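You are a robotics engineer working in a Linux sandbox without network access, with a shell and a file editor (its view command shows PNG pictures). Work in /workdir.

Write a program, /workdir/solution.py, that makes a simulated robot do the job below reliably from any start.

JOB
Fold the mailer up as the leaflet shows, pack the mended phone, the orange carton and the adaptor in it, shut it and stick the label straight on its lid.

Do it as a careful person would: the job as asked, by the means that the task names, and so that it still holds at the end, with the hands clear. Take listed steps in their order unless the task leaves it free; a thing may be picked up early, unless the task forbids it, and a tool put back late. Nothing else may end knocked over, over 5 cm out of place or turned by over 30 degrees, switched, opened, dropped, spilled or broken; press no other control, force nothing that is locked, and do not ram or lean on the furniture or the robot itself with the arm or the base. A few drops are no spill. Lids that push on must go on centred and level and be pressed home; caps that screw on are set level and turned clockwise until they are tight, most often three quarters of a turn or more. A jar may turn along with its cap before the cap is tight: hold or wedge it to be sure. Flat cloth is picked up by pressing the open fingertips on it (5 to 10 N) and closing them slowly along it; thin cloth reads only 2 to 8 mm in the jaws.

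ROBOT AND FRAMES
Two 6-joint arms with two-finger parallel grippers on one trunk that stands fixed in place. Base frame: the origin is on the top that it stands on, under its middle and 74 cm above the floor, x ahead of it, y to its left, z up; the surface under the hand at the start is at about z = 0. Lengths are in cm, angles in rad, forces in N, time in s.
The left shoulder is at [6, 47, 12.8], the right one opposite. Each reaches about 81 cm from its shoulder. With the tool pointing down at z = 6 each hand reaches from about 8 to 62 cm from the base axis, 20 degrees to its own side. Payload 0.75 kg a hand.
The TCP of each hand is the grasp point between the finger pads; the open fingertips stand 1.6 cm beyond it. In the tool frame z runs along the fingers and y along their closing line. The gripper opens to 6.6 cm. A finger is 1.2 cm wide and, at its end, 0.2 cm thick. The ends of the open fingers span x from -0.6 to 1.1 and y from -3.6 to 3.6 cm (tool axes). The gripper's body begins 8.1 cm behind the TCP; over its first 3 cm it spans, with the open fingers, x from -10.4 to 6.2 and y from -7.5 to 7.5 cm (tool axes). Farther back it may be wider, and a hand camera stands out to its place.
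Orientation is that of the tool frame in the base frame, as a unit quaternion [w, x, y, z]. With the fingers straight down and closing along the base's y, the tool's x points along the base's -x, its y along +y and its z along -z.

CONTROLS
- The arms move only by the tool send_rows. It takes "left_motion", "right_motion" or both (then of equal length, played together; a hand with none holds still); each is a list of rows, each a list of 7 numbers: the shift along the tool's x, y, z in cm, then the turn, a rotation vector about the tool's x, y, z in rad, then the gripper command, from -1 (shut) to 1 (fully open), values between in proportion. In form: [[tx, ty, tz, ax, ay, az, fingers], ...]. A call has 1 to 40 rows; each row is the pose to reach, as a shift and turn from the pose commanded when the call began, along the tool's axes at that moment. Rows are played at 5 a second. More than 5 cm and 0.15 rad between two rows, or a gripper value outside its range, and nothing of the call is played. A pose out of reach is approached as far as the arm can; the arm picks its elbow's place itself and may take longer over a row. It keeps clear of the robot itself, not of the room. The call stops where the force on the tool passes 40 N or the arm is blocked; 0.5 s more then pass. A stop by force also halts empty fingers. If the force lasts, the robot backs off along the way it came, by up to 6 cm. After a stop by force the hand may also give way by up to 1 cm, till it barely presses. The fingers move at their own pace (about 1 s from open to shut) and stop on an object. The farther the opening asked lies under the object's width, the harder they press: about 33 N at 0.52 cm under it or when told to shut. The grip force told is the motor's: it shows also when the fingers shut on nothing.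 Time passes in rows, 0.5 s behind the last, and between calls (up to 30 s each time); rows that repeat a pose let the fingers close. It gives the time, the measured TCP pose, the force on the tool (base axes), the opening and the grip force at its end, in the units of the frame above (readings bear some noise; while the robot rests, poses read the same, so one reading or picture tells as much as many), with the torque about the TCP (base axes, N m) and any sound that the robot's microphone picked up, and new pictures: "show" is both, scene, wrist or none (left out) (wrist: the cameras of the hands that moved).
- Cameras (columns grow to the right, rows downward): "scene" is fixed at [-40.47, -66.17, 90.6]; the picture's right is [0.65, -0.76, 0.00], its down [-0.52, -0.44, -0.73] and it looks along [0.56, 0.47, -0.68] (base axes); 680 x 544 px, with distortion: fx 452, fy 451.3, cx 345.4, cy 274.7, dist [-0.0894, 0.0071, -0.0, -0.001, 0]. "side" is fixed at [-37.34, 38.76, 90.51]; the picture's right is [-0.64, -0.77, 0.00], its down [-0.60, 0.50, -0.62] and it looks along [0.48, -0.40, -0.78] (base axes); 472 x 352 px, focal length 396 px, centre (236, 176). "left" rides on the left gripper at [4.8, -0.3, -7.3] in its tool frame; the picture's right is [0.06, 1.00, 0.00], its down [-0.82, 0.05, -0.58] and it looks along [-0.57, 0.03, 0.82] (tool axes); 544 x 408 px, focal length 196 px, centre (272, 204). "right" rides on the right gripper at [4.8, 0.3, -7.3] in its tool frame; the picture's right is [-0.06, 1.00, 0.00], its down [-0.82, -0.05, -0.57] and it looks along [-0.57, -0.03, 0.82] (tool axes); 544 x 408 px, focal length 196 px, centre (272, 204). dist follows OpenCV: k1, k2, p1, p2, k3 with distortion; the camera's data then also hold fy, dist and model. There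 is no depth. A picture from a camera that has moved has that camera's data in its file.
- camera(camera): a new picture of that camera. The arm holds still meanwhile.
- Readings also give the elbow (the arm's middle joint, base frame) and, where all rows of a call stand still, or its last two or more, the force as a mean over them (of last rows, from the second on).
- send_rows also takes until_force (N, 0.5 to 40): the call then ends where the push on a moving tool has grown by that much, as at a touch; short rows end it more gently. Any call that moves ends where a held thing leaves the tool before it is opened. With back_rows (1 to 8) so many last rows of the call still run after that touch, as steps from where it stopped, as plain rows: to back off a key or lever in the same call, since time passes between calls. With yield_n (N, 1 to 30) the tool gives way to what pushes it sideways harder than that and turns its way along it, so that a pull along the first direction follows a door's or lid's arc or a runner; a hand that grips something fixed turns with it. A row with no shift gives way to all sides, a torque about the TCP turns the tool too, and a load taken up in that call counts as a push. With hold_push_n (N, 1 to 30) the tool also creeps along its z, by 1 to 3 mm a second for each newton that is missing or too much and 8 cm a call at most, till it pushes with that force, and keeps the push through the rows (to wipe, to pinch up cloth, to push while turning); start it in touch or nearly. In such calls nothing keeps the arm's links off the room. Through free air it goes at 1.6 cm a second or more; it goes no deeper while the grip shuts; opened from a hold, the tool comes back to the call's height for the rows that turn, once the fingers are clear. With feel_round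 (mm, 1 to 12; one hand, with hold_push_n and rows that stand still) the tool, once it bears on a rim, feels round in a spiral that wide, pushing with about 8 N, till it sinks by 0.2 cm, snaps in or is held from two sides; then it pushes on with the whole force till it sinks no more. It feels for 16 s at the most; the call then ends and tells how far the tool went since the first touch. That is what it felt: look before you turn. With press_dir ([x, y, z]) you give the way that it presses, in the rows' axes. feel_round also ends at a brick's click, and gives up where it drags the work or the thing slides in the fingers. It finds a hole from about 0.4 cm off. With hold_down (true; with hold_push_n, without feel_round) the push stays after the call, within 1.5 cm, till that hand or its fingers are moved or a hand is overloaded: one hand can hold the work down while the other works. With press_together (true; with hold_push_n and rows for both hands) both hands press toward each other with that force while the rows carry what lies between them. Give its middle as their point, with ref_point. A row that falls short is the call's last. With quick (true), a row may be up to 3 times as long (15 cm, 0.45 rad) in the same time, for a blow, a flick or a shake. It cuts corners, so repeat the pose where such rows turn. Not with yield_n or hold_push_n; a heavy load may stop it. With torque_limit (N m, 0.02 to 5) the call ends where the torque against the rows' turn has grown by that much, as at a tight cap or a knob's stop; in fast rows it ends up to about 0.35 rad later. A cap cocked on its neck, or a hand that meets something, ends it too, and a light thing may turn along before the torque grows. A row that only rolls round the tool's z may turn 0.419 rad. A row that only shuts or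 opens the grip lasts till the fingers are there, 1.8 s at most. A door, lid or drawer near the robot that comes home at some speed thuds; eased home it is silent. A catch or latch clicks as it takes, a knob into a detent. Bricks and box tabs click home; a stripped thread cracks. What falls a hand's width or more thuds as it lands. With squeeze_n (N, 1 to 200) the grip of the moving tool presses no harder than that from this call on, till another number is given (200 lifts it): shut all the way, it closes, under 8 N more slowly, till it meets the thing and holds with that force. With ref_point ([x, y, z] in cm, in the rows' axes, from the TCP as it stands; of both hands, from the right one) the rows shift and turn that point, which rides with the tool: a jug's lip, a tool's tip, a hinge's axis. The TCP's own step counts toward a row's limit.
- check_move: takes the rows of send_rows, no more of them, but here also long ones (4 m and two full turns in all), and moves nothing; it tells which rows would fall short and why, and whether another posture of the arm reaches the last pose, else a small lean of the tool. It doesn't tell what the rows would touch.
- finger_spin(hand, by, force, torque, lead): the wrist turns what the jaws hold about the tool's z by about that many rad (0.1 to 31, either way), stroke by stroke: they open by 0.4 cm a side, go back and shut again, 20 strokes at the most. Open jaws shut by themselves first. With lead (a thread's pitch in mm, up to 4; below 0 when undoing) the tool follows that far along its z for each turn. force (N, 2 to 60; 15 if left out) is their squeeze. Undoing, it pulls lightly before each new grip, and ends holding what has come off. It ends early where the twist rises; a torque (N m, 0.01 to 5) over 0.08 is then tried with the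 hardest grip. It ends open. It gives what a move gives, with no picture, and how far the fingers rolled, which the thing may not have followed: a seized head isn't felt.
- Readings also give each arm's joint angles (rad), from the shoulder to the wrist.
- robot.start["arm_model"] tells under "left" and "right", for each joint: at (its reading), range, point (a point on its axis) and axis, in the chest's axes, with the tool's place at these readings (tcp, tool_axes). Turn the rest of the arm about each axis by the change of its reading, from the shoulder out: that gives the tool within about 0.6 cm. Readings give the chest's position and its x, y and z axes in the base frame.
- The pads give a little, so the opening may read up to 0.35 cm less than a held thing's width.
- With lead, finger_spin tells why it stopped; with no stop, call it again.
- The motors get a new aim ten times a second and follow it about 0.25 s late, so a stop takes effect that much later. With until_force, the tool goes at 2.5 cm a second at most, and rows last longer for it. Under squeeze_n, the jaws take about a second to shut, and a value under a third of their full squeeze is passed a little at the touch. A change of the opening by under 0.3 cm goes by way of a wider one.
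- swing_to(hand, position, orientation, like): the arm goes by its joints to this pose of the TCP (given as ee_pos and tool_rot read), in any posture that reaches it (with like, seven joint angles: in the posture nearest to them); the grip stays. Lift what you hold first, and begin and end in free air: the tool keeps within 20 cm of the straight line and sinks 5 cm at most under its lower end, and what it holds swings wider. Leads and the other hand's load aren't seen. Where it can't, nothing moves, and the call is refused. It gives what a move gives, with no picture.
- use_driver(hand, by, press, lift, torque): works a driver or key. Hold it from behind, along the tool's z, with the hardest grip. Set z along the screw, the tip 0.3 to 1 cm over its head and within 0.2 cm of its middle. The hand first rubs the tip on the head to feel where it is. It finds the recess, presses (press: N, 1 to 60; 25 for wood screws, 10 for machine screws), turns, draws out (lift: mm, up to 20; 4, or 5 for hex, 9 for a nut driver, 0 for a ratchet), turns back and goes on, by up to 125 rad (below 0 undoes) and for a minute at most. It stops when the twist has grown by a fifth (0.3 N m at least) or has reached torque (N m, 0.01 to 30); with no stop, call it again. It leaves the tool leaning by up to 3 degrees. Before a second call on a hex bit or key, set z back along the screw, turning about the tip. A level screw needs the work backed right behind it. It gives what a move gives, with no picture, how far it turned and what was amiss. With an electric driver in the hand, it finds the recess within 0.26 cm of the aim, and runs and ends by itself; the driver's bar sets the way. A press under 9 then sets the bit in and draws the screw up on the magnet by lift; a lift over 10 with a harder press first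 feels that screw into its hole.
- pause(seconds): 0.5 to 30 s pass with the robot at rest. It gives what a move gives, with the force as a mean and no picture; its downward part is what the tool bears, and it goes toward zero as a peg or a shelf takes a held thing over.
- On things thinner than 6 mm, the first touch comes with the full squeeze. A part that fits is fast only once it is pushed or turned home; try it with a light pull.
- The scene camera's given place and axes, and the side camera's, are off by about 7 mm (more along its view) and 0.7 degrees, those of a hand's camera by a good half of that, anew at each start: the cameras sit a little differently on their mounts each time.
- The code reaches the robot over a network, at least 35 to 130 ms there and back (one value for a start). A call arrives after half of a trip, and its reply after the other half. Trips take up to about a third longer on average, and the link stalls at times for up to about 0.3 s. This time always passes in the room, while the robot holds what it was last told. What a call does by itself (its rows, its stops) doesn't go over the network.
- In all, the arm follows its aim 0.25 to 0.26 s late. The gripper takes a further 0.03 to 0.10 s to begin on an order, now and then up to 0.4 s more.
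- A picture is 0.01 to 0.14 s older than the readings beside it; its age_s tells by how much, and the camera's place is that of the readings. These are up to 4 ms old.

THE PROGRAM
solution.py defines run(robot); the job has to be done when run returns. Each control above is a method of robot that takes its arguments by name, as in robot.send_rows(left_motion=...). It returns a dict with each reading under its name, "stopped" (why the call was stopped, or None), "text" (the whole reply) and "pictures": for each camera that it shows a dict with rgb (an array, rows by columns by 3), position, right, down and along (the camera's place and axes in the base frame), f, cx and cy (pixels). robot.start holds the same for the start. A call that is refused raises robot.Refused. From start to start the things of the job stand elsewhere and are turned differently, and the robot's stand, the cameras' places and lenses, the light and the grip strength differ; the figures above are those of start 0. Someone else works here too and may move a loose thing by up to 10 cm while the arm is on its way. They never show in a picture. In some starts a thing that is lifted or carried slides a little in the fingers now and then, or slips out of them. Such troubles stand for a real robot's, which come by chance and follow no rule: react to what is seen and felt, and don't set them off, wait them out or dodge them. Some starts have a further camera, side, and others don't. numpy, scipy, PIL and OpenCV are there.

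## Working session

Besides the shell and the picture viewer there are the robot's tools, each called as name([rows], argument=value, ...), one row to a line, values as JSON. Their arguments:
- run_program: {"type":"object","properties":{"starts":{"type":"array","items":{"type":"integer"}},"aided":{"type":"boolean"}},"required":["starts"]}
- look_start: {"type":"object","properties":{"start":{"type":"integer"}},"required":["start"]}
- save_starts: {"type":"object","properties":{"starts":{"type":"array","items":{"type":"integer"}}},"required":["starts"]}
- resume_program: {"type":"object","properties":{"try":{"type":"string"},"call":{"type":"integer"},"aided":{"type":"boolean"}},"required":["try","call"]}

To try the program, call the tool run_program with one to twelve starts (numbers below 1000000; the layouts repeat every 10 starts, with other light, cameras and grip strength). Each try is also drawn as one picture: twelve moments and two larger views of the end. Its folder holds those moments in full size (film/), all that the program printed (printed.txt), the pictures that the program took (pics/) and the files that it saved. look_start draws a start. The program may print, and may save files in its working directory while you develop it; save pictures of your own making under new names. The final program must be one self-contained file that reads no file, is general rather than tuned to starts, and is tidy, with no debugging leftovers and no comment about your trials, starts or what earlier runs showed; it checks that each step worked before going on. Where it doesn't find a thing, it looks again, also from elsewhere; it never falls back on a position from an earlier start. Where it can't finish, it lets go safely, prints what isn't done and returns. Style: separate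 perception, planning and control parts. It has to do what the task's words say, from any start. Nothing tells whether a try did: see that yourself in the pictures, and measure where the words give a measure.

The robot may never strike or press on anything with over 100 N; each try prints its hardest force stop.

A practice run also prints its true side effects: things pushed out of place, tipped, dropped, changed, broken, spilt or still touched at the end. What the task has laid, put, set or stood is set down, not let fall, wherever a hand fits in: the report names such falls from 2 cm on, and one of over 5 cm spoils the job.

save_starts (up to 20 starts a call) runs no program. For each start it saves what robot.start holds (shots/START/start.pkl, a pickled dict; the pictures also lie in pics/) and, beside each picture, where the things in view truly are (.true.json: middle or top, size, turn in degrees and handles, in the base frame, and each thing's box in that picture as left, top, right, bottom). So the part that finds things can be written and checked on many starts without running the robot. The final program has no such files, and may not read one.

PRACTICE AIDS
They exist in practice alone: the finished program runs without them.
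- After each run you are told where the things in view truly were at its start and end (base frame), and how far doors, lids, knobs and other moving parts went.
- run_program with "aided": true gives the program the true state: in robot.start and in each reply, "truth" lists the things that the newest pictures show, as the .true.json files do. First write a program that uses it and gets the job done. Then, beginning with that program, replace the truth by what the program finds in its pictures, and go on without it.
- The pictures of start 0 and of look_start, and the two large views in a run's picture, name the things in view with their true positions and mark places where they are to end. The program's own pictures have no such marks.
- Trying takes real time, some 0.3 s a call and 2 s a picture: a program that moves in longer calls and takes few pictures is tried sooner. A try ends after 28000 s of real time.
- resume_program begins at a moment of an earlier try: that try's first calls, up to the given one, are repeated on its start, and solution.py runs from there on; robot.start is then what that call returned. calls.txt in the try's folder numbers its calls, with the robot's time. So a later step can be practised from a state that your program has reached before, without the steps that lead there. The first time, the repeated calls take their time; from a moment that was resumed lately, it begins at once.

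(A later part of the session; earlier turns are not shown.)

```bash
cd /workdir; wc -l src/*.py; cat mkj.sh; cat dev/stub.py; cat src/40_control.py
```

```text
   115 src/00_head.py
   228 src/10_model.py
   274 src/20_vision.py
   220 src/25_track.py
   159 src/27_things.py
   151 src/30_planning.py
   342 src/35_moves.py
   187 src/40_control.py
   721 src/50_job.py
  2397 total
#!/bin/sh
# usage: ./mkj.sh 'python statements'   (development build)
cd /workdir; cat src/[0-5]*.py dev/stub.py > solution.py; printf '%s\n' "$1" >> solution.py; python3 -m pyflakes solution.py 2>/dev/null; python3 -c "exec(open('solution.py').read())"


# ---------------- development harness ----------------
import pickle, time, os, sys, traceback, copy
np.set_printoptions(precision=2, suppress=True, linewidth=200)
_print=print; LOUD=False
def print(*a,**k):
    text=' '.join(map(str,a))
    with open('log.txt','a') as f: f.write(text+k.get('end','\n'))
    if LOUD or not text.startswith(('  ','##')): _print(*a,**k)
TRUTH={}; T0=time.time(); CALLS=[0]; NOW={}; CLOCK=[0]; SEEN={}
SHORT={'mailer lid':'lid','mailer tuck flap':'tuck','mailer back wall':'back','mailer front wall':'front'}
for _s,_n in(('left','L'),('right','R')):
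    for _a,_b in(('lid wing','wing'),('back ear','backear'),('front ear','frontear'),('inner wall','inner'),('outer wall','outer'),('wall top','top')): SHORT[f'mailer {_s} {_a}']=_b+_n
LONG={'phone':'mended phone','carton':'orange carton','adaptor':'adaptor'}
PREV=[None]
def _note(reply):
    CLOCK[0]=reply.get('clock',CLOCK[0])
    odd=[l for l in reply['text'].split('\n') if l and not l.startswith(('taken','clock','left_','right_','chest','left joints allow','right joints allow','stops so far'))]
    if odd and CALLS[0]: print('   >> call',CALLS[0],' | '.join(odd)[:200],*([PREV[0],'->',[reply.get(h+'_wrist_force') for h in HANDS]] if reply.get('stopped') else []))
    if 'left_wrist_force' in reply: PREV[0]=[reply.get(h+'_wrist_force') for h in HANDS]
    for t in reply.get('truth') or []:
        TRUTH[t['name']]=t; SEEN[t['name']]=CALLS[0]
        if 'now' in t: NOW[SHORT[t['name']]]=t['now']
class Spy:
    def __init__(s,r): s._r=r; s.start=r.start; s.Refused=r.Refused
    def __getattr__(s,n):
        f=getattr(s._r,n)
        def g(**kw):
            r=f(**kw); CALLS[0]+=1; _note(r); return r
        return g
def true_mailer():
    t=TRUTH['mailer']; tilt=t['tilt']; yaw=t['yaw']+90; c=vec(*t['centre'])
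    base=float(np.degrees(np.arcsin(np.clip((c[2]-.15)/6.15,0,1)))) if tilt>2 else 0
    return flat_pose(*(c[:2]-6.15*(1-cosd(base))*vec(cosd(yaw),sind(yaw))),yaw),{**NOW,'base':base}
def true_item(n): t=TRUTH[LONG[n]]; return Block.standing(*t['centre'][:2],t['yaw']+90,ITEMS[n])
def true_label():
    t=TRUTH['label']; F=flat_pose(*t['centre'][:2],t['yaw']+90,7.5)
    return F@Pose((-(4.5-t['size'][1]/2),0,0)) if t['size'][1]<8.5 else F
def fmt(a): return ' '.join(f'{k}={v:.0f}' for k,v in a.items() if abs(v)>1.5)
def plain(o):
    if isinstance(o,Pose): return ('@Pose',o.p,o.R)
    if isinstance(o,Block): return ('@Block',plain(o.pose),o.size)
    if isinstance(o,Hand): return ('@Hand',o.name)
    if isinstance(o,View): return ('@View',dict(name=o.name,png=cv2.imencode('.png',o.rgb)[1],pose=plain(o.pose),focal=o.focal,centre=o.centre,dist=o.dist,joints=o.joints,opening=o.opening))
    if isinstance(o,dict): return {k:plain(v) for k,v in o.items()}
    if isinstance(o,(list,tuple,set)): return type(o)(plain(v) for v in o)
    return o
def unplain(o,hands=None):
    if isinstance(o,tuple) and o and isinstance(o[0],str) and o[0][0]=='@':
        if o[0]=='@Pose': return Pose(o[1],o[2])
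        if o[0]=='@Block': return Block(unplain(o[1]),o[2])
        if o[0]=='@Hand': return hands[o[1]]
        d=o[1]; P=unplain(d['pose'])
        v=View(dict(rgb=cv2.imdecode(d['png'],1),position=P.p,right=P.R[:,0],down=P.R[:,1],along=P.R[:,2],f=d['focal'][0],fy=d['focal'][1],cx=d['centre'][0]+.5,cy=d['centre'][1]+.5,dist=d['dist']),d['name'])
        v.joints,v.opening=d['joints'],d['opening']; return v
    if isinstance(o,dict): return {k:unplain(v,hands) for k,v in o.items()}
    if isinstance(o,(list,tuple,set)): return type(o)(unplain(v,hands) for v in o)
    return o
JOB=[None]; STEP=['']
def dump(kind,**d):
    j=JOB[0]
    pickle.dump(plain(dict(d,kind=kind,step=STEP[0],truth=dict(TRUTH),now=dict(NOW),age={k:CALLS[0]-c for k,c in SEEN.items()},mailer=dict(j.mailer.__dict__),blocks=j.blocks,
        tips={n:h.tip for n,h in j.rig.hands.items()},values={n:h.model.values for n,h in j.rig.hands.items()})),open(f'obs_{CALLS[0]:04d}_{kind}.pkl','wb'))
def save_state(job,number,first):
    S=dict(number=number,calls=CALLS[0],start=first,now=dict(NOW),truth=dict(TRUTH),seen=dict(SEEN),mailer=job.mailer.__dict__,fixed=job.rig.fixed_cameras,clicks=job.rig.clicks,
      job={k:v for k,v in job.__dict__.items() if k not in('rig','left','right','mailer','phases')},
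      hands={n:dict({k:v for k,v in h.__dict__.items() if k not in('chain','model','moves')},values=h.model.values) for n,h in job.rig.hands.items()})
    pickle.dump(plain(S),open(f'state_{number:02d}.pkl','wb'))
def load_state(robot,path):
    S=pickle.load(open('/workdir/runs/'+path,'rb')); spy=Spy(robot); spy.start=S['start']; job=Job(spy); S=unplain(S,job.rig.hands)
    CALLS[0]=S['calls']; NOW.update(S['now']); TRUTH.update(S['truth']); SEEN.update(S['seen']); job.__dict__.update(S['job']); job.mailer.__dict__.update(S['mailer'])
    job.rig.fixed_cameras,job.rig.clicks=S['fixed'],S['clicks']
    for n,h in job.rig.hands.items(): h.model.values=S['hands'][n].pop('values'); h.__dict__.update(S['hands'][n])
    return job,S['number'],S['start']
RESUME=None; STOP=99; USE_TRUTH=set(); MAXFAIL=3
def wrap_perception():
    g=globals()
    for meth in('track','search'):
        def f(self,views,*a,_real=getattr(Mailer,meth,None),_n=meth,**k):
            dump(_n,views=views,args=a); msg=''; r=True
            if _real and 'mailer' not in USE_TRUTH: t=time.time(); r=_real(self,views,*a,**k); msg=f' [{_n[0]}{self.usual_misfit:.0f}]'
            if self.pose is None: return r
            if 'mailer' in TRUTH:
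                P,A=true_mailer()
                if 'mailer' in USE_TRUTH: self.pose,self.angles=P,A
                else:
                    e=self.pose.minus(P); msg+=f' ERR {e[:2]} {np.degrees(e[5]):.1f} '+' '.join(f'{k}{self.angles.get(k,0)-v:+.0f}' for k,v in A.items() if abs(self.angles.get(k,0)-v)>5)
                print(f'  c{CALLS[0]} {P.p[:2]} {P.yaw:.0f} t{TRUTH["mailer"]["tilt"]}',fmt({k:v for k,v in A.items() if abs(v-LAST.get(k,0))>2.5}),msg); LAST.update({k:v for k,v in A.items() if abs(v-LAST.get(k,0))>2.5})
            else: print(f'  c{CALLS[0]} {self.pose.p[:2]} {self.pose.yaw:.0f}',fmt({k:v for k,v in self.angles.items() if abs(v-LAST.get(k,0))>2.5}),msg); LAST.update({k:v for k,v in self.angles.items() if abs(v-LAST.get(k,0))>2.5})
            return r
        setattr(Mailer,meth,f)
    def item(name,views,mailer,*a,_real=g.get('locate_item')):
        dump('item'+name,views=views,args=a)
        if 'items' in USE_TRUTH: return true_item(name) if LONG[name] in TRUTH else None
        r=_real(name,views,mailer,*a); t=true_item(name) if LONG[name] in TRUTH else None
        print('  ',name,None if r is None else (r.pose.p.round(1),round(r.pose.yaw)),'' if t is None or r is None else f'ERR {(r.pose.p-t.pose.p)[:2]} {wrap(r.pose.yaw-t.pose.yaw,180):.0f}',np.array(DEBUG[-1])); return r
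    def label(views,*a,_real=g.get('locate_label')):
        dump('label',views=views,args=a)
        if 'label' in USE_TRUTH: return true_label() if 'label' in TRUTH else None
        r=_real(views,*a); t=true_label() if 'label' in TRUTH else None
        print('   label',None if r is None else (r.p.round(1),round(r.yaw)),'' if t is None or r is None else f'ERR {(r.p-t.p)[:2]} {wrap(r.yaw-t.yaw):.0f}',np.array(DEBUG[-1])); return r
    def held(view,tip,_real=g.get('locate_held_label')):
        dump('held',views=view,args=(tip,)); t=TRUTH.get('label'); T=None
        if t:
            c=tip.inv()@vec(*t['centre']); T=(c[2]+4.5,Pose((c[0],0,0)))
        if 'label' in USE_TRUTH: print('   held',T[0],T[1].p); return T if abs(c[1])<2 and 0<c[2]<5 else None
        r=_real(view,tip); print('   held',r and (r[0].round(1),r[1].p.round(1),np.degrees(logm(r[1].R)).round(0)),'TRUE',T and (T[0].round(1),T[1].p.round(1)),DEBUG[-1][0]); return r
    for n in('lies_in_box','locate_stuck_label','find_blank'):
        def f(*a,_real=g[n],_n=n):
            r=_real(*a); print('  ',_n,(r.p,round(r.yaw,1)) if isinstance(r,Pose) else r,np.array(DEBUG[-1])); return r
        g[n]=f
    g['locate_item'],g['locate_label'],g['locate_held_label']=item,label,held
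LAST={}
def run(robot):
    wrap_perception()
    if RESUME: job,begin,first=load_state(robot,RESUME)
    else: _note(robot.start); job,begin,first=Job(Spy(robot)),0,robot.start
    JOB[0]=job; steps=job.steps(); FIRST[0]=first
    for number,step in list(enumerate(steps))[begin:STOP]:
        save_state(job,number,first); STEP[0]=step[0]; print(f'## {number} {step[0][:26]} c{CALLS[0]} {CLOCK[0]:.0f}s')
        try: job.attempt(*step)
        except Failed as e: print('GIVEN UP',e); break
        except Exception: print(traceback.format_exc()); return
    else:
        save_state(job,number+1,first); print('END call',CALLS[0])
        if STOP>len(steps): job.finish()
    for n in list(LONG.values())+['label']:
        if n in TRUTH and job.mailer.pose: t=TRUTH[n]; print(n,(job.mailer.pose.inv()@vec(*t['centre'])).round(1),round(wrap(t['yaw']-job.mailer.pose.yaw,180)),t['tilt'],t['foot_top_z'],end='; ')

def brief(h,t,cams=('side',),keys=None):
    j=JOB[0]
    for c in cams:
        if c in j.rig.fixed_cameras or c in j.rig.hands: j.rig.look(c)
    P,A=true_mailer(); Bi=P.inv(); s=h.moves.suffix; e=(Bi@h.tip).minus(Bi@h.goal)
    print(f'  c{CALLS[0]}',t,'tip',(Bi@h.tip).p.round(1),'err',e[:3].round(1),'F',(Bi.R@h.force).round(0),'w',h.opening,
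          ' '.join(f'{k[:6]}={A.get(k,0):.0f}' for k in keys or ('outer'+s,'top'+s,'inner'+s,'front','back')),P.p[:2].round(1),round(P.yaw,1),TRUTH['mailer']['tilt'],'clk',j.rig.clicks)
FIRST=[None]
def mark(n): save_state(JOB[0],n,FIRST[0]); print('mark',n,'call',CALLS[0])
EXP=None
_run=run
def run(robot):
    if not EXP: return _run(robot)
    wrap_perception(); job,begin,FIRST[0]=load_state(robot,RESUME); JOB[0]=job
    try: EXP(job)
    except Exception: print(traceback.format_exc())

def _release(self,gap,_r=Job.release):
    P=true_mailer()[0] if 'mailer' in TRUTH else self.mailer.pose
    if DBG: self.rig.look('scene'); P=true_mailer()[0]; print('   release tip',(P.inv()@self.left.tip).p,'goal',(self.mailer.pose.inv()@self.left.goal).p,'box moved',(self.mailer.pose.inv()@P).p)
    _r(self,gap)
Job.release=_release; DBG=False

def snap(cams=('right',)):
    for c in cams:
        v=JOB[0].rig.look(c); cv2.imwrite(f'snap_{CALLS[0]:04d}_{c}.png',v.rgb[...,::-1])


# =============================================================================
# Control
# =============================================================================

HANDS = {"left": 1, "right": -1}
ROW_TIME = 0.2


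def read_pose(reply, hand):
    w, x, y, z = reply[hand + "_tool_rot"]
    return Pose(reply[hand + "_ee_pos"], Rotation.from_quat([x, y, z, w]).as_matrix())


class Hand:
    """One arm: its model, its latest readings, what it was told and what is wanted of it."""

    def __init__(self, start, name):
        self.name, self.side, self.moves = name, HANDS[name], Moves(HANDS[name])
        self.chain = Chain(start, name)
        camera = View(start["pictures"][name], name).pose
        self.model = ArmModel(self.chain, read_pose(start, name).inv() @ camera)
        self.read(start)
        self.accept_place()
        self.gap, self.load, self.push_depth = self.opening, NO_LOAD, 0.0

    def read(self, reply):
        self.read_tcp = read_pose(reply, self.name)
        self.joints = self.chain.inverse(self.read_tcp, np.array(reply[self.name + "_joint angles"])[JOINTS])
        self.force = vec(*reply[self.name + "_wrist_force"])
        self.opening = reply[self.name + "_opening"]

    def guess_aim(self):
        """After a stop the robot aims at where it stood; from there it has sagged a little."""
        sag, play = self.chain.sag_and_play(self.joints)
        self.aim, self.aim_known = self.chain.forward(self.joints - np.clip(0, sag - play, sag + play)), False

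    def accept_place(self):
        self.guess_aim()
        self.wanted, self.lean, self.push = self.joints.copy(), np.zeros(6), np.zeros(3)

    @property
    def tip(self):
        return self.model.tip(self.joints)

    @property
    def goal(self):
        return self.model.tip(self.wanted)

    def balls(self):
        return arm_balls(self.model, self.joints, self.opening, self.load)

    def aim_for(self, joints):
        """The TCP pose to command so that the joints, with their sag and friction, get to these angles."""
        step = joints - self.wanted
        self.lean = np.where(np.abs(step) > 3e-4, np.sign(step), self.lean)
        self.wanted = joints
        sag, play = self.chain.sag_and_play(joints)
        lead = self.chain.deflection(joints, self.push, self.push_depth)
        self.lean = np.where(np.abs(lead) > 0.2 * play, np.sign(lead), self.lean)
        return self.chain.forward(joints - sag + self.lean * play + lead)

    def solve(self, tip, seed):
        joints, limits = self.model.joints_for(tip, seed), self.chain.limits
        if (np.abs(self.model.tip(joints).minus(tip)).max() > 0.02
                or (joints < limits[:, 0] + 0.04).any() or (joints > limits[:, 1] - 0.04).any()):
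            raise Failed(f"the {self.name} hand cannot reach {tip.p.round(1)}")
        return joints

    def line(self, waypoints, speed):
        """Rows (joints, opening) along straight lines through waypoints (tip pose, opening)."""
        rows, pose, joints, gap = [], self.goal, self.wanted, self.gap
        for end, end_gap in waypoints:
            delta = end.minus(pose)
            count = int(max(np.linalg.norm(delta[:3]) / min(speed * ROW_TIME, 3.0), np.linalg.norm(delta[3:]) / 0.1,
                            abs(end_gap - gap) / 1.4)) + 1
            for k in range(1, count + 1):
                joints = self.solve(pose.nudged(delta * k / count), joints)
                rows.append((joints, gap + (end_gap - gap) * k / count))
            pose, gap = end, end_gap
        return rows

    def through(self, route, gap, speed):
        """Rows along straight lines in joint space."""
        rows, joints = [], self.wanted
        for end in route:
            count = int(np.linalg.norm((end - joints) * JOINT_REACH) / (speed * ROW_TIME)) + 1
            rows += [(joints + (end - joints) * k / count, gap) for k in range(1, count + 1)]
            joints = end
        return rows


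class Rig:
    """Both arms, the cameras and the microphone."""

    def __init__(self, robot):
        self.robot = robot
        self.hands = {name: Hand(robot.start, name) for name in HANDS}
        self.fixed_cameras = {name: None for name in robot.start["pictures"] if name not in HANDS}
        self.clicks = 0

    def call(self, control, **arguments):
        try:
            reply = getattr(self.robot, control)(**arguments)
        except self.robot.Refused as refusal:
            raise Failed(f"{control} was refused: {refusal}") from None
        if control != "camera":
            for hand in self.hands.values():
                hand.read(reply)
        self.clicks += sum(line.count("click") for line in reply["text"].split("\n") if "heard" in line)
        return reply

    def look(self, name):
        view = View(self.call("camera", camera=name)["pictures"][name], name)
        if name in HANDS:
            hand = self.hands[name]
            view.joints, view.opening, view.pose = hand.joints, hand.opening, hand.model.camera(hand.joints)
        else:
            view.pose = self.fixed_cameras[name] or view.pose
        return view

    def look_all(self):
        return [self.look(name) for name in [*self.fixed_cameras, *self.hands]]

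    def wait(self, seconds):
        self.call("pause", seconds=seconds)

    def swing(self, hand, tip):
        """Goes through free air by the joints; this also makes the commanded pose known."""
        joints = hand.model.joints_for(tip, hand.wanted)
        aim = hand.aim_for(joints)
        x, y, z, w = Rotation.from_matrix(aim.R).as_quat().tolist()
        reply = self.call("swing_to", hand=hand.name, position=aim.p.tolist(), orientation=[w, x, y, z],
                          like=np.insert(joints, 2, 0.0).tolist())
        hand.aim, hand.aim_known = aim, True
        if reply["stopped"]:
            hand.accept_place()
            raise Failed(f"the {hand.name} hand was stopped: {reply['stopped']}")

    def play(self, paths):
        """Plays rows (joints, opening) for one hand or both together."""
        rows, last = [], {hand: hand.aim for hand in paths}
        for k in range(max(len(path) for path in paths.values())):
            row = {hand: path[min(k, len(path) - 1)] for hand, path in paths.items()}
            aims = {hand: hand.aim_for(joints) for hand, (joints, _) in row.items()}
            steps = {hand: aims[hand].minus(last[hand]) for hand in paths}
            parts = int(max(max(np.linalg.norm(d[:3]) / 4.8, np.linalg.norm(d[3:]) / 0.145) for d in steps.values())) + 1
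            rows += [{hand: (last[hand].nudged(steps[hand] * i / parts), row[hand][1]) for hand in paths}
                     for i in range(1, parts + 1)]
            last = aims
        try:
            while rows:
                rows = self.send(rows)
        except Failed:
            for hand in self.hands.values():
                hand.accept_place()
            raise

    def send(self, rows):
        """Sends the first of these rows {hand: (aim, opening)} and gives back those that are left."""
        motions = {}
        for hand in rows[0]:
            to_tool, motion = hand.aim.inv(), []
            for row in rows[:40]:
                hand.aim, hand.gap = row[hand]
                step = to_tool @ hand.aim
                motion.append([*step.p.tolist(), *logm(step.R).tolist(), float(np.clip(2 * hand.gap / FULL_OPENING - 1, -1, 1))])
            motions[hand.name + "_motion"] = motion
        reply = self.call("send_rows", **motions)
        if reply["stopped"] and "left the tool" in reply["stopped"] and not any(len(hand.load) for hand in rows[0]):
            # A panel that slides off empty fingers is no reason to stop.
            return self.take_up(rows[int(re.search(r"stopped in row (\d+)", reply["text"]).group(1)) - 1:])
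        short = re.search(r"as far as the arm can: row ([\d, ]+)", reply["text"])
        if reply["stopped"] or (short and str(len(rows[:40])) in re.findall(r"\d+", short.group(1))):
            raise Failed(f"a move ended early: {reply['stopped'] or 'out of reach'}")
        return rows[40:]

    def take_up(self, rows):
        """Rows that go on after a stop, which has made both hands go slack."""
        holding = {hand: (hand.aim, hand.gap) for hand in self.hands.values() if hand not in rows[0] and hand.push.any()}
        for hand in self.hands.values():
            hand.guess_aim()
        waiting = {hand: (hand.aim, gap) for hand, (_, gap) in rows[0].items()}
        rows = [{**holding, **row} for row in [waiting] * 3 + rows]
        halfway = [{hand: (hand.aim.nudged(aim.minus(hand.aim) / 2), gap) for hand, (aim, gap) in row.items()} for row in rows[:4:3]]
        return halfway[:1] + rows[:3] + [{**halfway[1], **holding}] + rows[3:]
```

```bash
cd /workdir; cat src/50_job.py | head -420
```

```text
# =============================================================================
# The job
# =============================================================================

BASE_FRAME = Pose()


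class Worker:
    """Looks, moves and holds, with what is known of the table kept up to date."""

    def __init__(self, robot):
        self.rig = Rig(robot)
        self.left, self.right = self.rig.hands["left"], self.rig.hands["right"]
        self.mailer, self.blocks, self.label = Mailer(), {}, None
        self.holder, self.views = None, {}

    # -- looking --

    def look_all(self):
        self.views = {view.name: view for view in self.rig.look_all()}
        return list(self.views.values())

    def observe(self, **expected):
        """Updates the mailer's pose and shape; `expected` are the angles that the last move should have left."""
        before = self.mailer.pose
        self.mailer.track(self.look_all(), expected)
        if not self.mailer.is_near(before, 3.5, 10):
            raise Failed("the mailer is not where it was")

    def angle(self, panel):
        return self.mailer.angles.get(panel, 0.0)

    # -- moving --

    def other(self, hand):
        return self.left if hand is self.right else self.right

    def room(self, hand, but=None):
        return Room({name: block for name, block in self.blocks.items() if name != but},
                    self.mailer.pose, self.mailer.angles, [self.other(hand).balls()])

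    def go(self, hand, *waypoints, speed=8.0, frame=None):
        """Straight through waypoints, which are in the mailer's frame unless another is given."""
        frame = frame or self.mailer.pose
        self.rig.play({hand: hand.line([(frame @ pose, gap) for pose, gap in waypoints], speed)})

    def travel(self, hand, waypoint, frame=None, but=None):
        """Through free air, round whatever is in the way."""
        tip, gap = (frame or self.mailer.pose) @ waypoint[0], waypoint[1]
        joints = posture(hand.model, tip)
        route = joints is not None and plan_route(hand.model, hand.wanted, joints, max(gap, hand.opening),
                                                  self.room(hand, but), hand.load)
        if not route:
            raise Failed(f"the {hand.name} hand has no way to {tip.p.round(1)}")
        self.rig.play({hand: hand.through(route, gap, 22)})
        if not hand.aim_known or np.linalg.norm(hand.tip.p - tip.p) > 0.6:
            self.rig.swing(hand, tip)

    def stay(self, hand, gap=None, push=None, rows=2):
        """Changes the opening or the force with which the hand pushes, without moving it."""
        hand.push = hand.push if push is None else push
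        self.go(hand, *[(hand.goal, hand.gap if gap is None else gap)] * rows, frame=BASE_FRAME)

    def draw_back(self, hand, distance, rise=0.0):
        """Stops pushing, rises a little and backs away along the fingers."""
        hand.push = np.zeros(3)
        start = raised((hand.goal, hand.gap), rise)
        self.go(hand, start, backed(start, distance), speed=12, frame=BASE_FRAME)

    def park(self, hand):
        pose, gap = hand.moves.parked()
        self.travel(hand, (pose, 0 if len(hand.load) else gap), BASE_FRAME)

    # -- holding the mailer --

    def press(self, hand, waypoint, force=12):
        """Sets the fingertips on a spot and keeps pushing down."""
        pose, gap = waypoint
        corner = np.abs(pose.R[2, :2]) @ (FINGER_HALF_WIDTH, FINGER_END + gap / 2)
        self.travel(hand, backed(raised(waypoint, 1.8 + self.angle("base") / 4), 1.8))
        self.go(hand, raised(waypoint, corner + 0.5), speed=15)
        self.go(hand, raised(waypoint, corner - 0.15), speed=3)
        self.stay(hand, push=-force * EZ)

    def hold_wall(self, hand):
        """This hand pinches the front wall and holds it upright; then the other one lets go."""
        if self.holder is not hand:
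            angle = self.angle("front")
            self.travel(hand, hand.moves.round_front_wall(angle, 9, 3))
            self.go(hand, hand.moves.round_front_wall(angle, gap=3))
            self.stay(hand, gap=0, rows=3)
            if not 0.1 < hand.opening < 0.7:
                raise Failed("the front wall is not in the fingers")
            self.let_go_of_wall()
            self.holder = hand
        self.lean_wall(87)

    def lean_wall(self, angle, force=10):
        self.holder.push = self.mailer.pose.R @ vec(3 * (angle > 90), 0, -force)
        self.go(self.holder, *[self.holder.moves.round_front_wall(angle)] * 2)

    def let_go_of_wall(self):
        hand, self.holder = self.holder, None
        if hand:
            self.stay(hand, push=np.zeros(3), rows=1)
            self.stay(hand, gap=3, rows=1)
            self.draw_back(hand, 4.5)

    def stand_back(self, keep_hold):
        """Takes the hands away from the work after something went wrong."""
        for hand in sorted(self.rig.hands.values(), key=lambda hand: hand is self.holder):
            if hand is self.holder and keep_hold and 0.1 < hand.opening < 0.7:
                continue
            if hand is self.holder:
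                self.holder = None
            for move in (lambda: self.stay(hand, hand.gap if len(hand.load) else max(hand.gap, hand.opening + 1), np.zeros(3)),
                         lambda: self.draw_back(hand, 5, 0.5), lambda: self.park(hand)):
                try:
                    move()
                except Failed as trouble:
                    print(f"While standing back: {trouble}.")


class Job(Worker):
    """The steps of the job."""

    def __init__(self, robot):
        super().__init__(robot)
        self.phases = work_phases()
        self.phase = self.place = self.carried = self.feeder_edge = None
        self.packed, self.clicked = set(), set()
        self.lid_home = self.label_taken = self.label_laid = False

    def steps(self):
        """(title, action, check) in the order of the work."""
        left, right, angle = self.left, self.right, self.angle

        def side(hand):
            s = hand.moves.suffix
            return [(f"turn the {hand.name} {wall} ear in", partial(self.fold_ear, hand, wall),
                     lambda name=wall + "ear" + s: angle(name) > 80) for wall in ("back", "front")] + [
                (f"roll the {hand.name} side over", partial(self.roll_side, hand),
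                 lambda: hand in self.clicked and angle("outer" + s) > 80)]

        def wing(hand):
            return (f"fold the {hand.name} wing", partial(self.fold_wing, hand), lambda: angle("wing" + hand.moves.suffix) > 85)

        def place(phase, move):
            return (f"bring the mailer to its place for the {phase}", partial(move, phase),
                    lambda: self.phase == phase and self.mailer.is_near(self.place, 1.8, 5))

        return [("find the mailer and the things", self.survey, lambda: len(self.blocks) == 4),
                place("walls", self.drag_blank),
                ("lift the front edge", self.lift_front_edge, lambda: angle("back") > 8 or angle("front") > 15),
                ("crease the front wall", self.crease_front_wall, lambda: angle("front") > 15),
                ("fold the back wall", self.fold_back_wall, lambda: angle("back") > 60),
                ("fold the front wall", self.fold_front_wall, lambda: angle("front") > 60),
                ("prop the back wall", self.prop_back_wall, lambda: angle("backearR") < -35),
                *side(left), place("second side", partial(self.shift_mailer, left)), *side(right),
                wing(right), wing(left),
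                ("fold the tuck flap", self.fold_tuck, lambda: angle("tuck") > 49),
                place("packing", partial(self.shift_mailer, right)),
                *[(f"pack the {name}", partial(self.pack, name), lambda name=name: name in self.packed) for name in ITEMS],
                ("shut the lid", self.shut_lid, lambda: self.lid_home and angle("back") + angle("lid") > 162),
                ("take the label", self.take_label, lambda: self.label_taken),
                ("lay the label on the lid", self.lay_label, lambda: self.label_laid),
                ("stick the label down, straight", self.press_label, self.label_sits, 2)]

    def attempt(self, title, step, done, tries=4):
        """Does a step until its check passes."""
        for attempt in range(tries):
            try:
                self.keep_in_place()
                step()
                if done():
                    return
                print(f"{title}: not yet as it should be.")
            except Failed as trouble:
                print(f"{title}: {trouble}.")
            if self.carried and not self.has_grip_on(self.carried):
                self.left.load, self.carried = NO_LOAD, None
            self.stand_back(keep_hold=attempt < 2)
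            if self.mailer.pose:
                self.mailer.search(self.look_all())
            if done():
                return
        raise Failed(f"{tries} tries did not do it")

    def finish(self):
        """Sets down whatever is still held, and takes the hands away."""
        try:
            if self.carried:
                self.set_down(free_spot(self.left, self.carried, np.c_[self.mailer.edges(), np.ones(len(EDGE_POINTS))], self.room(self.left)))
            if len(self.right.load):
                self.travel(self.right, self.right.moves.with_label(-1, 7, 42), self.label)
                self.right.load = NO_LOAD
                self.go(self.right, *[self.right.moves.with_label(-1, 1, 42, gap) for gap in (0, 3)], speed=3, frame=self.label)
        except Failed as trouble:
            print(f"While setting down: {trouble}.")
        self.stand_back(keep_hold=False)

    # -- finding things --

    def survey(self):
        for hand in self.rig.hands.values():
            self.rig.swing(hand, hand.moves.parked()[0])
        if self.mailer.pose is None:
            self.calibrate()
        self.find_label()
        self.find_items(list(ITEMS))

    def calibrate(self):
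        """Finds the flat blank, and uses it to measure the errors of the arms and the cameras."""
        for hand in self.rig.hands.values():
            hand.model.values = np.zeros(len(ArmModel.SPREAD))
        blank = find_blank(self.look_all()) or next(filter(None, map(find_blank, self.lookout_views(self.right))), None)
        if blank is None:
            raise Failed("the flat mailer is nowhere to be seen")
        calibration = Calibration({name: hand.model for name, hand in self.rig.hands.items()}, blank)
        for hand in self.rig.hands.values():
            views, centre = [], Pose((np.clip(blank.p[0], 18, 26), hand.side * np.clip(hand.side * blank.p[1], -6, 10), 0))
            for waypoint in hand.moves.over_blank():
                shifts = (centre.shifted(k * hand.moves.outward) for k in range(0, 30, 2))
                self.go(hand, waypoint, speed=20, frame=next(
                    (frame for frame in shifts if posture(hand.model, frame @ waypoint[0]) is not None), centre))
                views.append(self.rig.look(hand.name))
            self.go(hand, raised((hand.goal, hand.gap), 10), hand.moves.parked(), speed=20, frame=BASE_FRAME)
            if not calibration.add_hand(hand.name, views):
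                raise Failed(f"the {hand.name} camera's pictures do not fit the blank")
        for name in self.rig.fixed_cameras:
            self.rig.fixed_cameras[name] = calibration.fixed_camera(self.rig.look(name))
        self.mailer.pose = calibration.blank

    def lookout_views(self, hand):
        """Pictures from ever more places."""
        views = [self.rig.look(name) for name in self.rig.fixed_cameras]
        for waypoint in hand.moves.lookouts():
            self.travel(hand, waypoint, BASE_FRAME)
            views.append(self.rig.look(hand.name))
            yield views

    def find_items(self, names):
        for views in self.lookout_views(self.left):
            found = {name: locate_item(name, views, self.mailer) for name in names}
            self.blocks.update({name: block for name, block in found.items() if block})
            names = [name for name in names if not found[name]]
            if not names:
                return
        raise Failed(f"the {names[0]} is nowhere to be seen")

    def block(self, name):
        if name not in self.blocks:
            self.find_items([name])
        return self.blocks[name]

    def find_label(self):
        for views in self.lookout_views(self.right):
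            if self.note_label(locate_label(views)):
                return
        raise Failed("the label is nowhere to be seen")

    def note_label(self, label):
        """Until the label has been touched, it also tells where its feeder is."""
        self.label = label or self.label
        if label and self.feeder_edge is None:
            middle = label @ vec(FEEDER_BEHIND_LABEL - OVERHANG / 2, 0, 0)
            self.blocks["feeder"] = Block.standing(*middle[:2], label.yaw, FEEDER + (OVERHANG, 0, 0))
        return label

    # -- bringing the mailer to where it is worked on --

    def keep_in_place(self):
        """Brings the mailer back if it has been pushed far off."""
        if self.phase and not self.mailer.is_near(self.place, 4, 12) and not self.lid_home:
            if self.angle("back") < 35 and self.angle("front") < 45:
                self.drag_blank(self.phase)
            elif self.angle("front") > 55 and not self.carried:
                self.shift_mailer(self.holder or self.right, self.phase)

    def drag_blank(self, phase):
        """Clears the way, and draws the flat blank along with a hand in the notch on either side."""
        fixed = Room({"feeder": self.blocks["feeder"]})
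        places = {name: choose_place(self.rig.hands, each, fixed) for name, each in self.phases.items()}
        self.phase, self.place = phase, places[phase]
        route = slide_route(self.mailer.pose, places[phase], {}, fixed)
        taken = np.vstack([swept_balls(places[name], *each[1:]) for name, each in self.phases.items()]
                          + [swept_balls(pose, {}, {"left": [self.left.moves.in_notch()]}) for pose in [self.mailer.pose] + route])
        for name in sorted(ITEMS, key=lambda name: name != self.carried):
            if name == self.carried or (self.block(name).distances(taken[:, :3]) - taken[:, 3]).min() < 1.5:
                spot = free_spot(self.left, name, taken, self.room(self.left, but=name))
                self.pick(name)
                self.set_down(spot)
        hands = self.rig.hands.values()
        leans = {hand: next((lean for lean in (0, 10, 20) if within_reach(
            hand, self.mailer.pose @ hand.moves.in_notch(0, 5, lean)[0], 0, fixed)), 30) for hand in hands}
        for hand in hands:
            self.travel(hand, hand.moves.in_notch(2, 5, leans[hand]))
        self.observe()

        def both(waypoints, speed):
            self.rig.play({hand: hand.line(waypoints(hand), speed) for hand in hands})

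        def in_notch(hand, place, slack, z):
            return place @ hand.moves.in_notch(slack, z, leans[hand])[0], 0

        start = self.mailer.pose
        both(lambda hand: [in_notch(hand, start, 1.2, 1)], 12)
        both(lambda hand: [in_notch(hand, start, 1.2, -0.3)], 3)
        floor = {hand: hand.tip.p[2] - 0.05 for hand in hands}
        route = slide_route(start, places[phase], {}, fixed)
        both(lambda hand: [in_notch(hand, start, slack, floor[hand]) for slack in (0.6, 0, -0.6)]
             + [in_notch(hand, place, -0.6, floor[hand]) for place in route], 15)
        both(lambda hand: [in_notch(hand, places[phase], 0.6, 0.5), in_notch(hand, places[phase], 1, 8)], 8)
        self.mailer.pose = places[phase]
        self.observe()

    def shift_mailer(self, hand, phase):
        """Slides the mailer along by its front wall."""
        room = Room(self.blocks)
        place = choose_place(self.rig.hands, self.phases[phase], room)
        self.hold_wall(hand)
        self.park(self.other(hand))
        self.stay(hand, push=np.zeros(3), rows=1)
        self.observe(front=87)
        grip = self.mailer.pose.inv() @ hand.goal
        route = slide_route(self.mailer.pose, place, self.mailer.angles, room)
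        self.go(hand, *[(pose @ grip, 0) for pose in route], speed=6, frame=BASE_FRAME)
        self.phase, self.place, self.mailer.pose = phase, place, place
        self.observe()

    # -- folding --

    def lift_front_edge(self):
        """With the back wall held down, a finger's pad on the cut front edge tips the blank up about the back crease."""
        hand, edge = self.right, self.right.moves.before_edge
        self.press(self.left, self.left.moves.on_back_wall(), 18)
        self.travel(hand, edge(1.5, 4))
        self.observe()

        def offset():
            u, _, z = (self.mailer.pose.inv() @ hand.tip).p - edge(0, 0)[0].p
            return -u, z

        for top in (30, 54):
            self.go(hand, edge(1.5, 4), edge(0.9, 0.7), speed=15)
            self.go(hand, edge(0.9, -0.4), speed=3)
            floor = offset()[1]
            self.go(hand, edge(-2, floor - 0.1), speed=2)
            touch = offset()[0]
            self.go(hand, *[edge(max(touch, -0.4) - 2.8 if angle < 32 else touch - 0.7, floor, angle)
                            for angle in range(6, top + 1, 6)], speed=11)
            self.rig.look("right"); print("   DEBUG lift", round(floor, 2), round(touch, 2), np.round(offset(), 2), hand.force, TRUTH.get("mailer", {}).get("tilt"), (true_mailer()[0].inv() @ self.mailer.pose).p if TRUTH else "")
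            self.go(hand, *[edge(touch + 0.2 * k, floor, top * (1 - k / 8)) for k in range(1, 5)], edge(1.5, floor, 0.35 * top), speed=10)
        self.observe(base=15, back=15)

    def crease_front_wall(self):
        """Bends the front wall just so far that a finger gets under it again once the base lies flat."""
        hand, moves = self.right, self.right.moves
        self.travel(hand, moves.at_front(-15, 6))
        self.go(hand, moves.at_front(-14.5, 0.7), moves.at_front(-12, 0.7), speed=10)
        self.draw_back(self.left, 5, 2)
        self.press(self.left, self.left.moves.on_base())
        self.mailer.angles["base"] = 0
        self.go(hand, *map(moves.behind_front_wall, np.linspace(8, 68, 5)))
        self.go(hand, *map(moves.behind_front_wall, np.linspace(68, 15, 4)), moves.at_front(-15.5, 2), moves.at_front(-15.5, 7),
                moves.at_front(-12, 13), speed=12)
        self.observe(base=0, front=30, back=15)

    def fold_back_wall(self):
        """Pressing the base down lifts the lid; a hand gets under its wing and folds the back wall far over."""
        hand, moves = self.left, self.left.moves
        self.draw_back(hand, 6, 2)
        self.travel(hand, moves.under_wing(3, 6))
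        self.observe(base=self.angle("back"))
        self.press(self.right, self.right.moves.on_base_from_front())
        self.observe(base=0)
        self.go(hand, moves.under_wing(3), moves.under_wing())
        self.go(hand, *[moves.behind_back_wall(*row) for row in BACK_WALL_UP])
        self.rig.wait(2)
        self.go(hand, *[moves.behind_back_wall(*row) for row in BACK_WALL_RELEASE])
        self.go(hand, (hand.goal.shifted(self.mailer.pose.R @ vec(3, 14, 4)), 0), speed=12, frame=BASE_FRAME)
        self.observe(back=72)

    def fold_front_wall(self):
        hand, moves = self.right, self.right.moves
        self.draw_back(hand, 2, 2)
        self.travel(hand, moves.at_front(-15.5, 5))
        self.observe()
        self.press(self.left, self.left.moves.on_base_at_back())
        self.observe(base=0)
        self.go(hand, moves.at_front(-15, 3), moves.at_front(-14.5, 0.6), moves.at_front(-12.3, 0.6), speed=10)
        self.go(hand, *map(moves.behind_front_wall, np.linspace(8, 135, 10)))
        self.draw_back(self.left, 9, 2)
        self.go(hand, *map(moves.behind_front_wall, np.linspace(135, 165, 4)))
        self.go(hand, *map(moves.behind_front_wall, np.linspace(165, 60, 7)), moves.at_front(-12, 10), speed=12)
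        self.observe(front=74)

    def prop_back_wall(self):
        """Bends the right back ear backwards: it then stands on the table and keeps the back wall upright."""
        hand, round_ear = self.right, self.right.moves.round_back_ear
        self.shift_mailer(self.left, "walls")
        self.lean_wall(87)
        self.travel(hand, backed(round_ear(self.angle("back"), self.angle("backearR"), 3), 5))
        self.observe(front=87)
        wall, ear = self.angle("back"), self.angle("backearR")
        self.go(hand, backed(round_ear(wall, ear, 3), 4), round_ear(wall, ear, 3))
        self.stay(hand, gap=0, rows=3)
        self.go(hand, *[round_ear(92, angle) for angle in np.linspace(ear, -102, 8)], speed=10)
        self.rig.wait(8)
        self.go(hand, *[round_ear(90, angle) for angle in np.linspace(-102, -60, 4)], round_ear(90, -60, 3),
                backed(round_ear(88, -60, 3), 4.5), backed(round_ear(88, -30, 3), 6), backed(round_ear(88, 0, 3), 8), speed=10)
        self.observe(back=84, backearR=-58)

    def fold_ear(self, hand, wall):
        name = wall + "ear" + hand.moves.suffix
        self.hold_wall(self.other(hand))
        for stroke in EAR_STROKES[wall]:
            ear, top = partial(hand.moves.behind_ear, wall, stroke), stroke[-1][0]
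```

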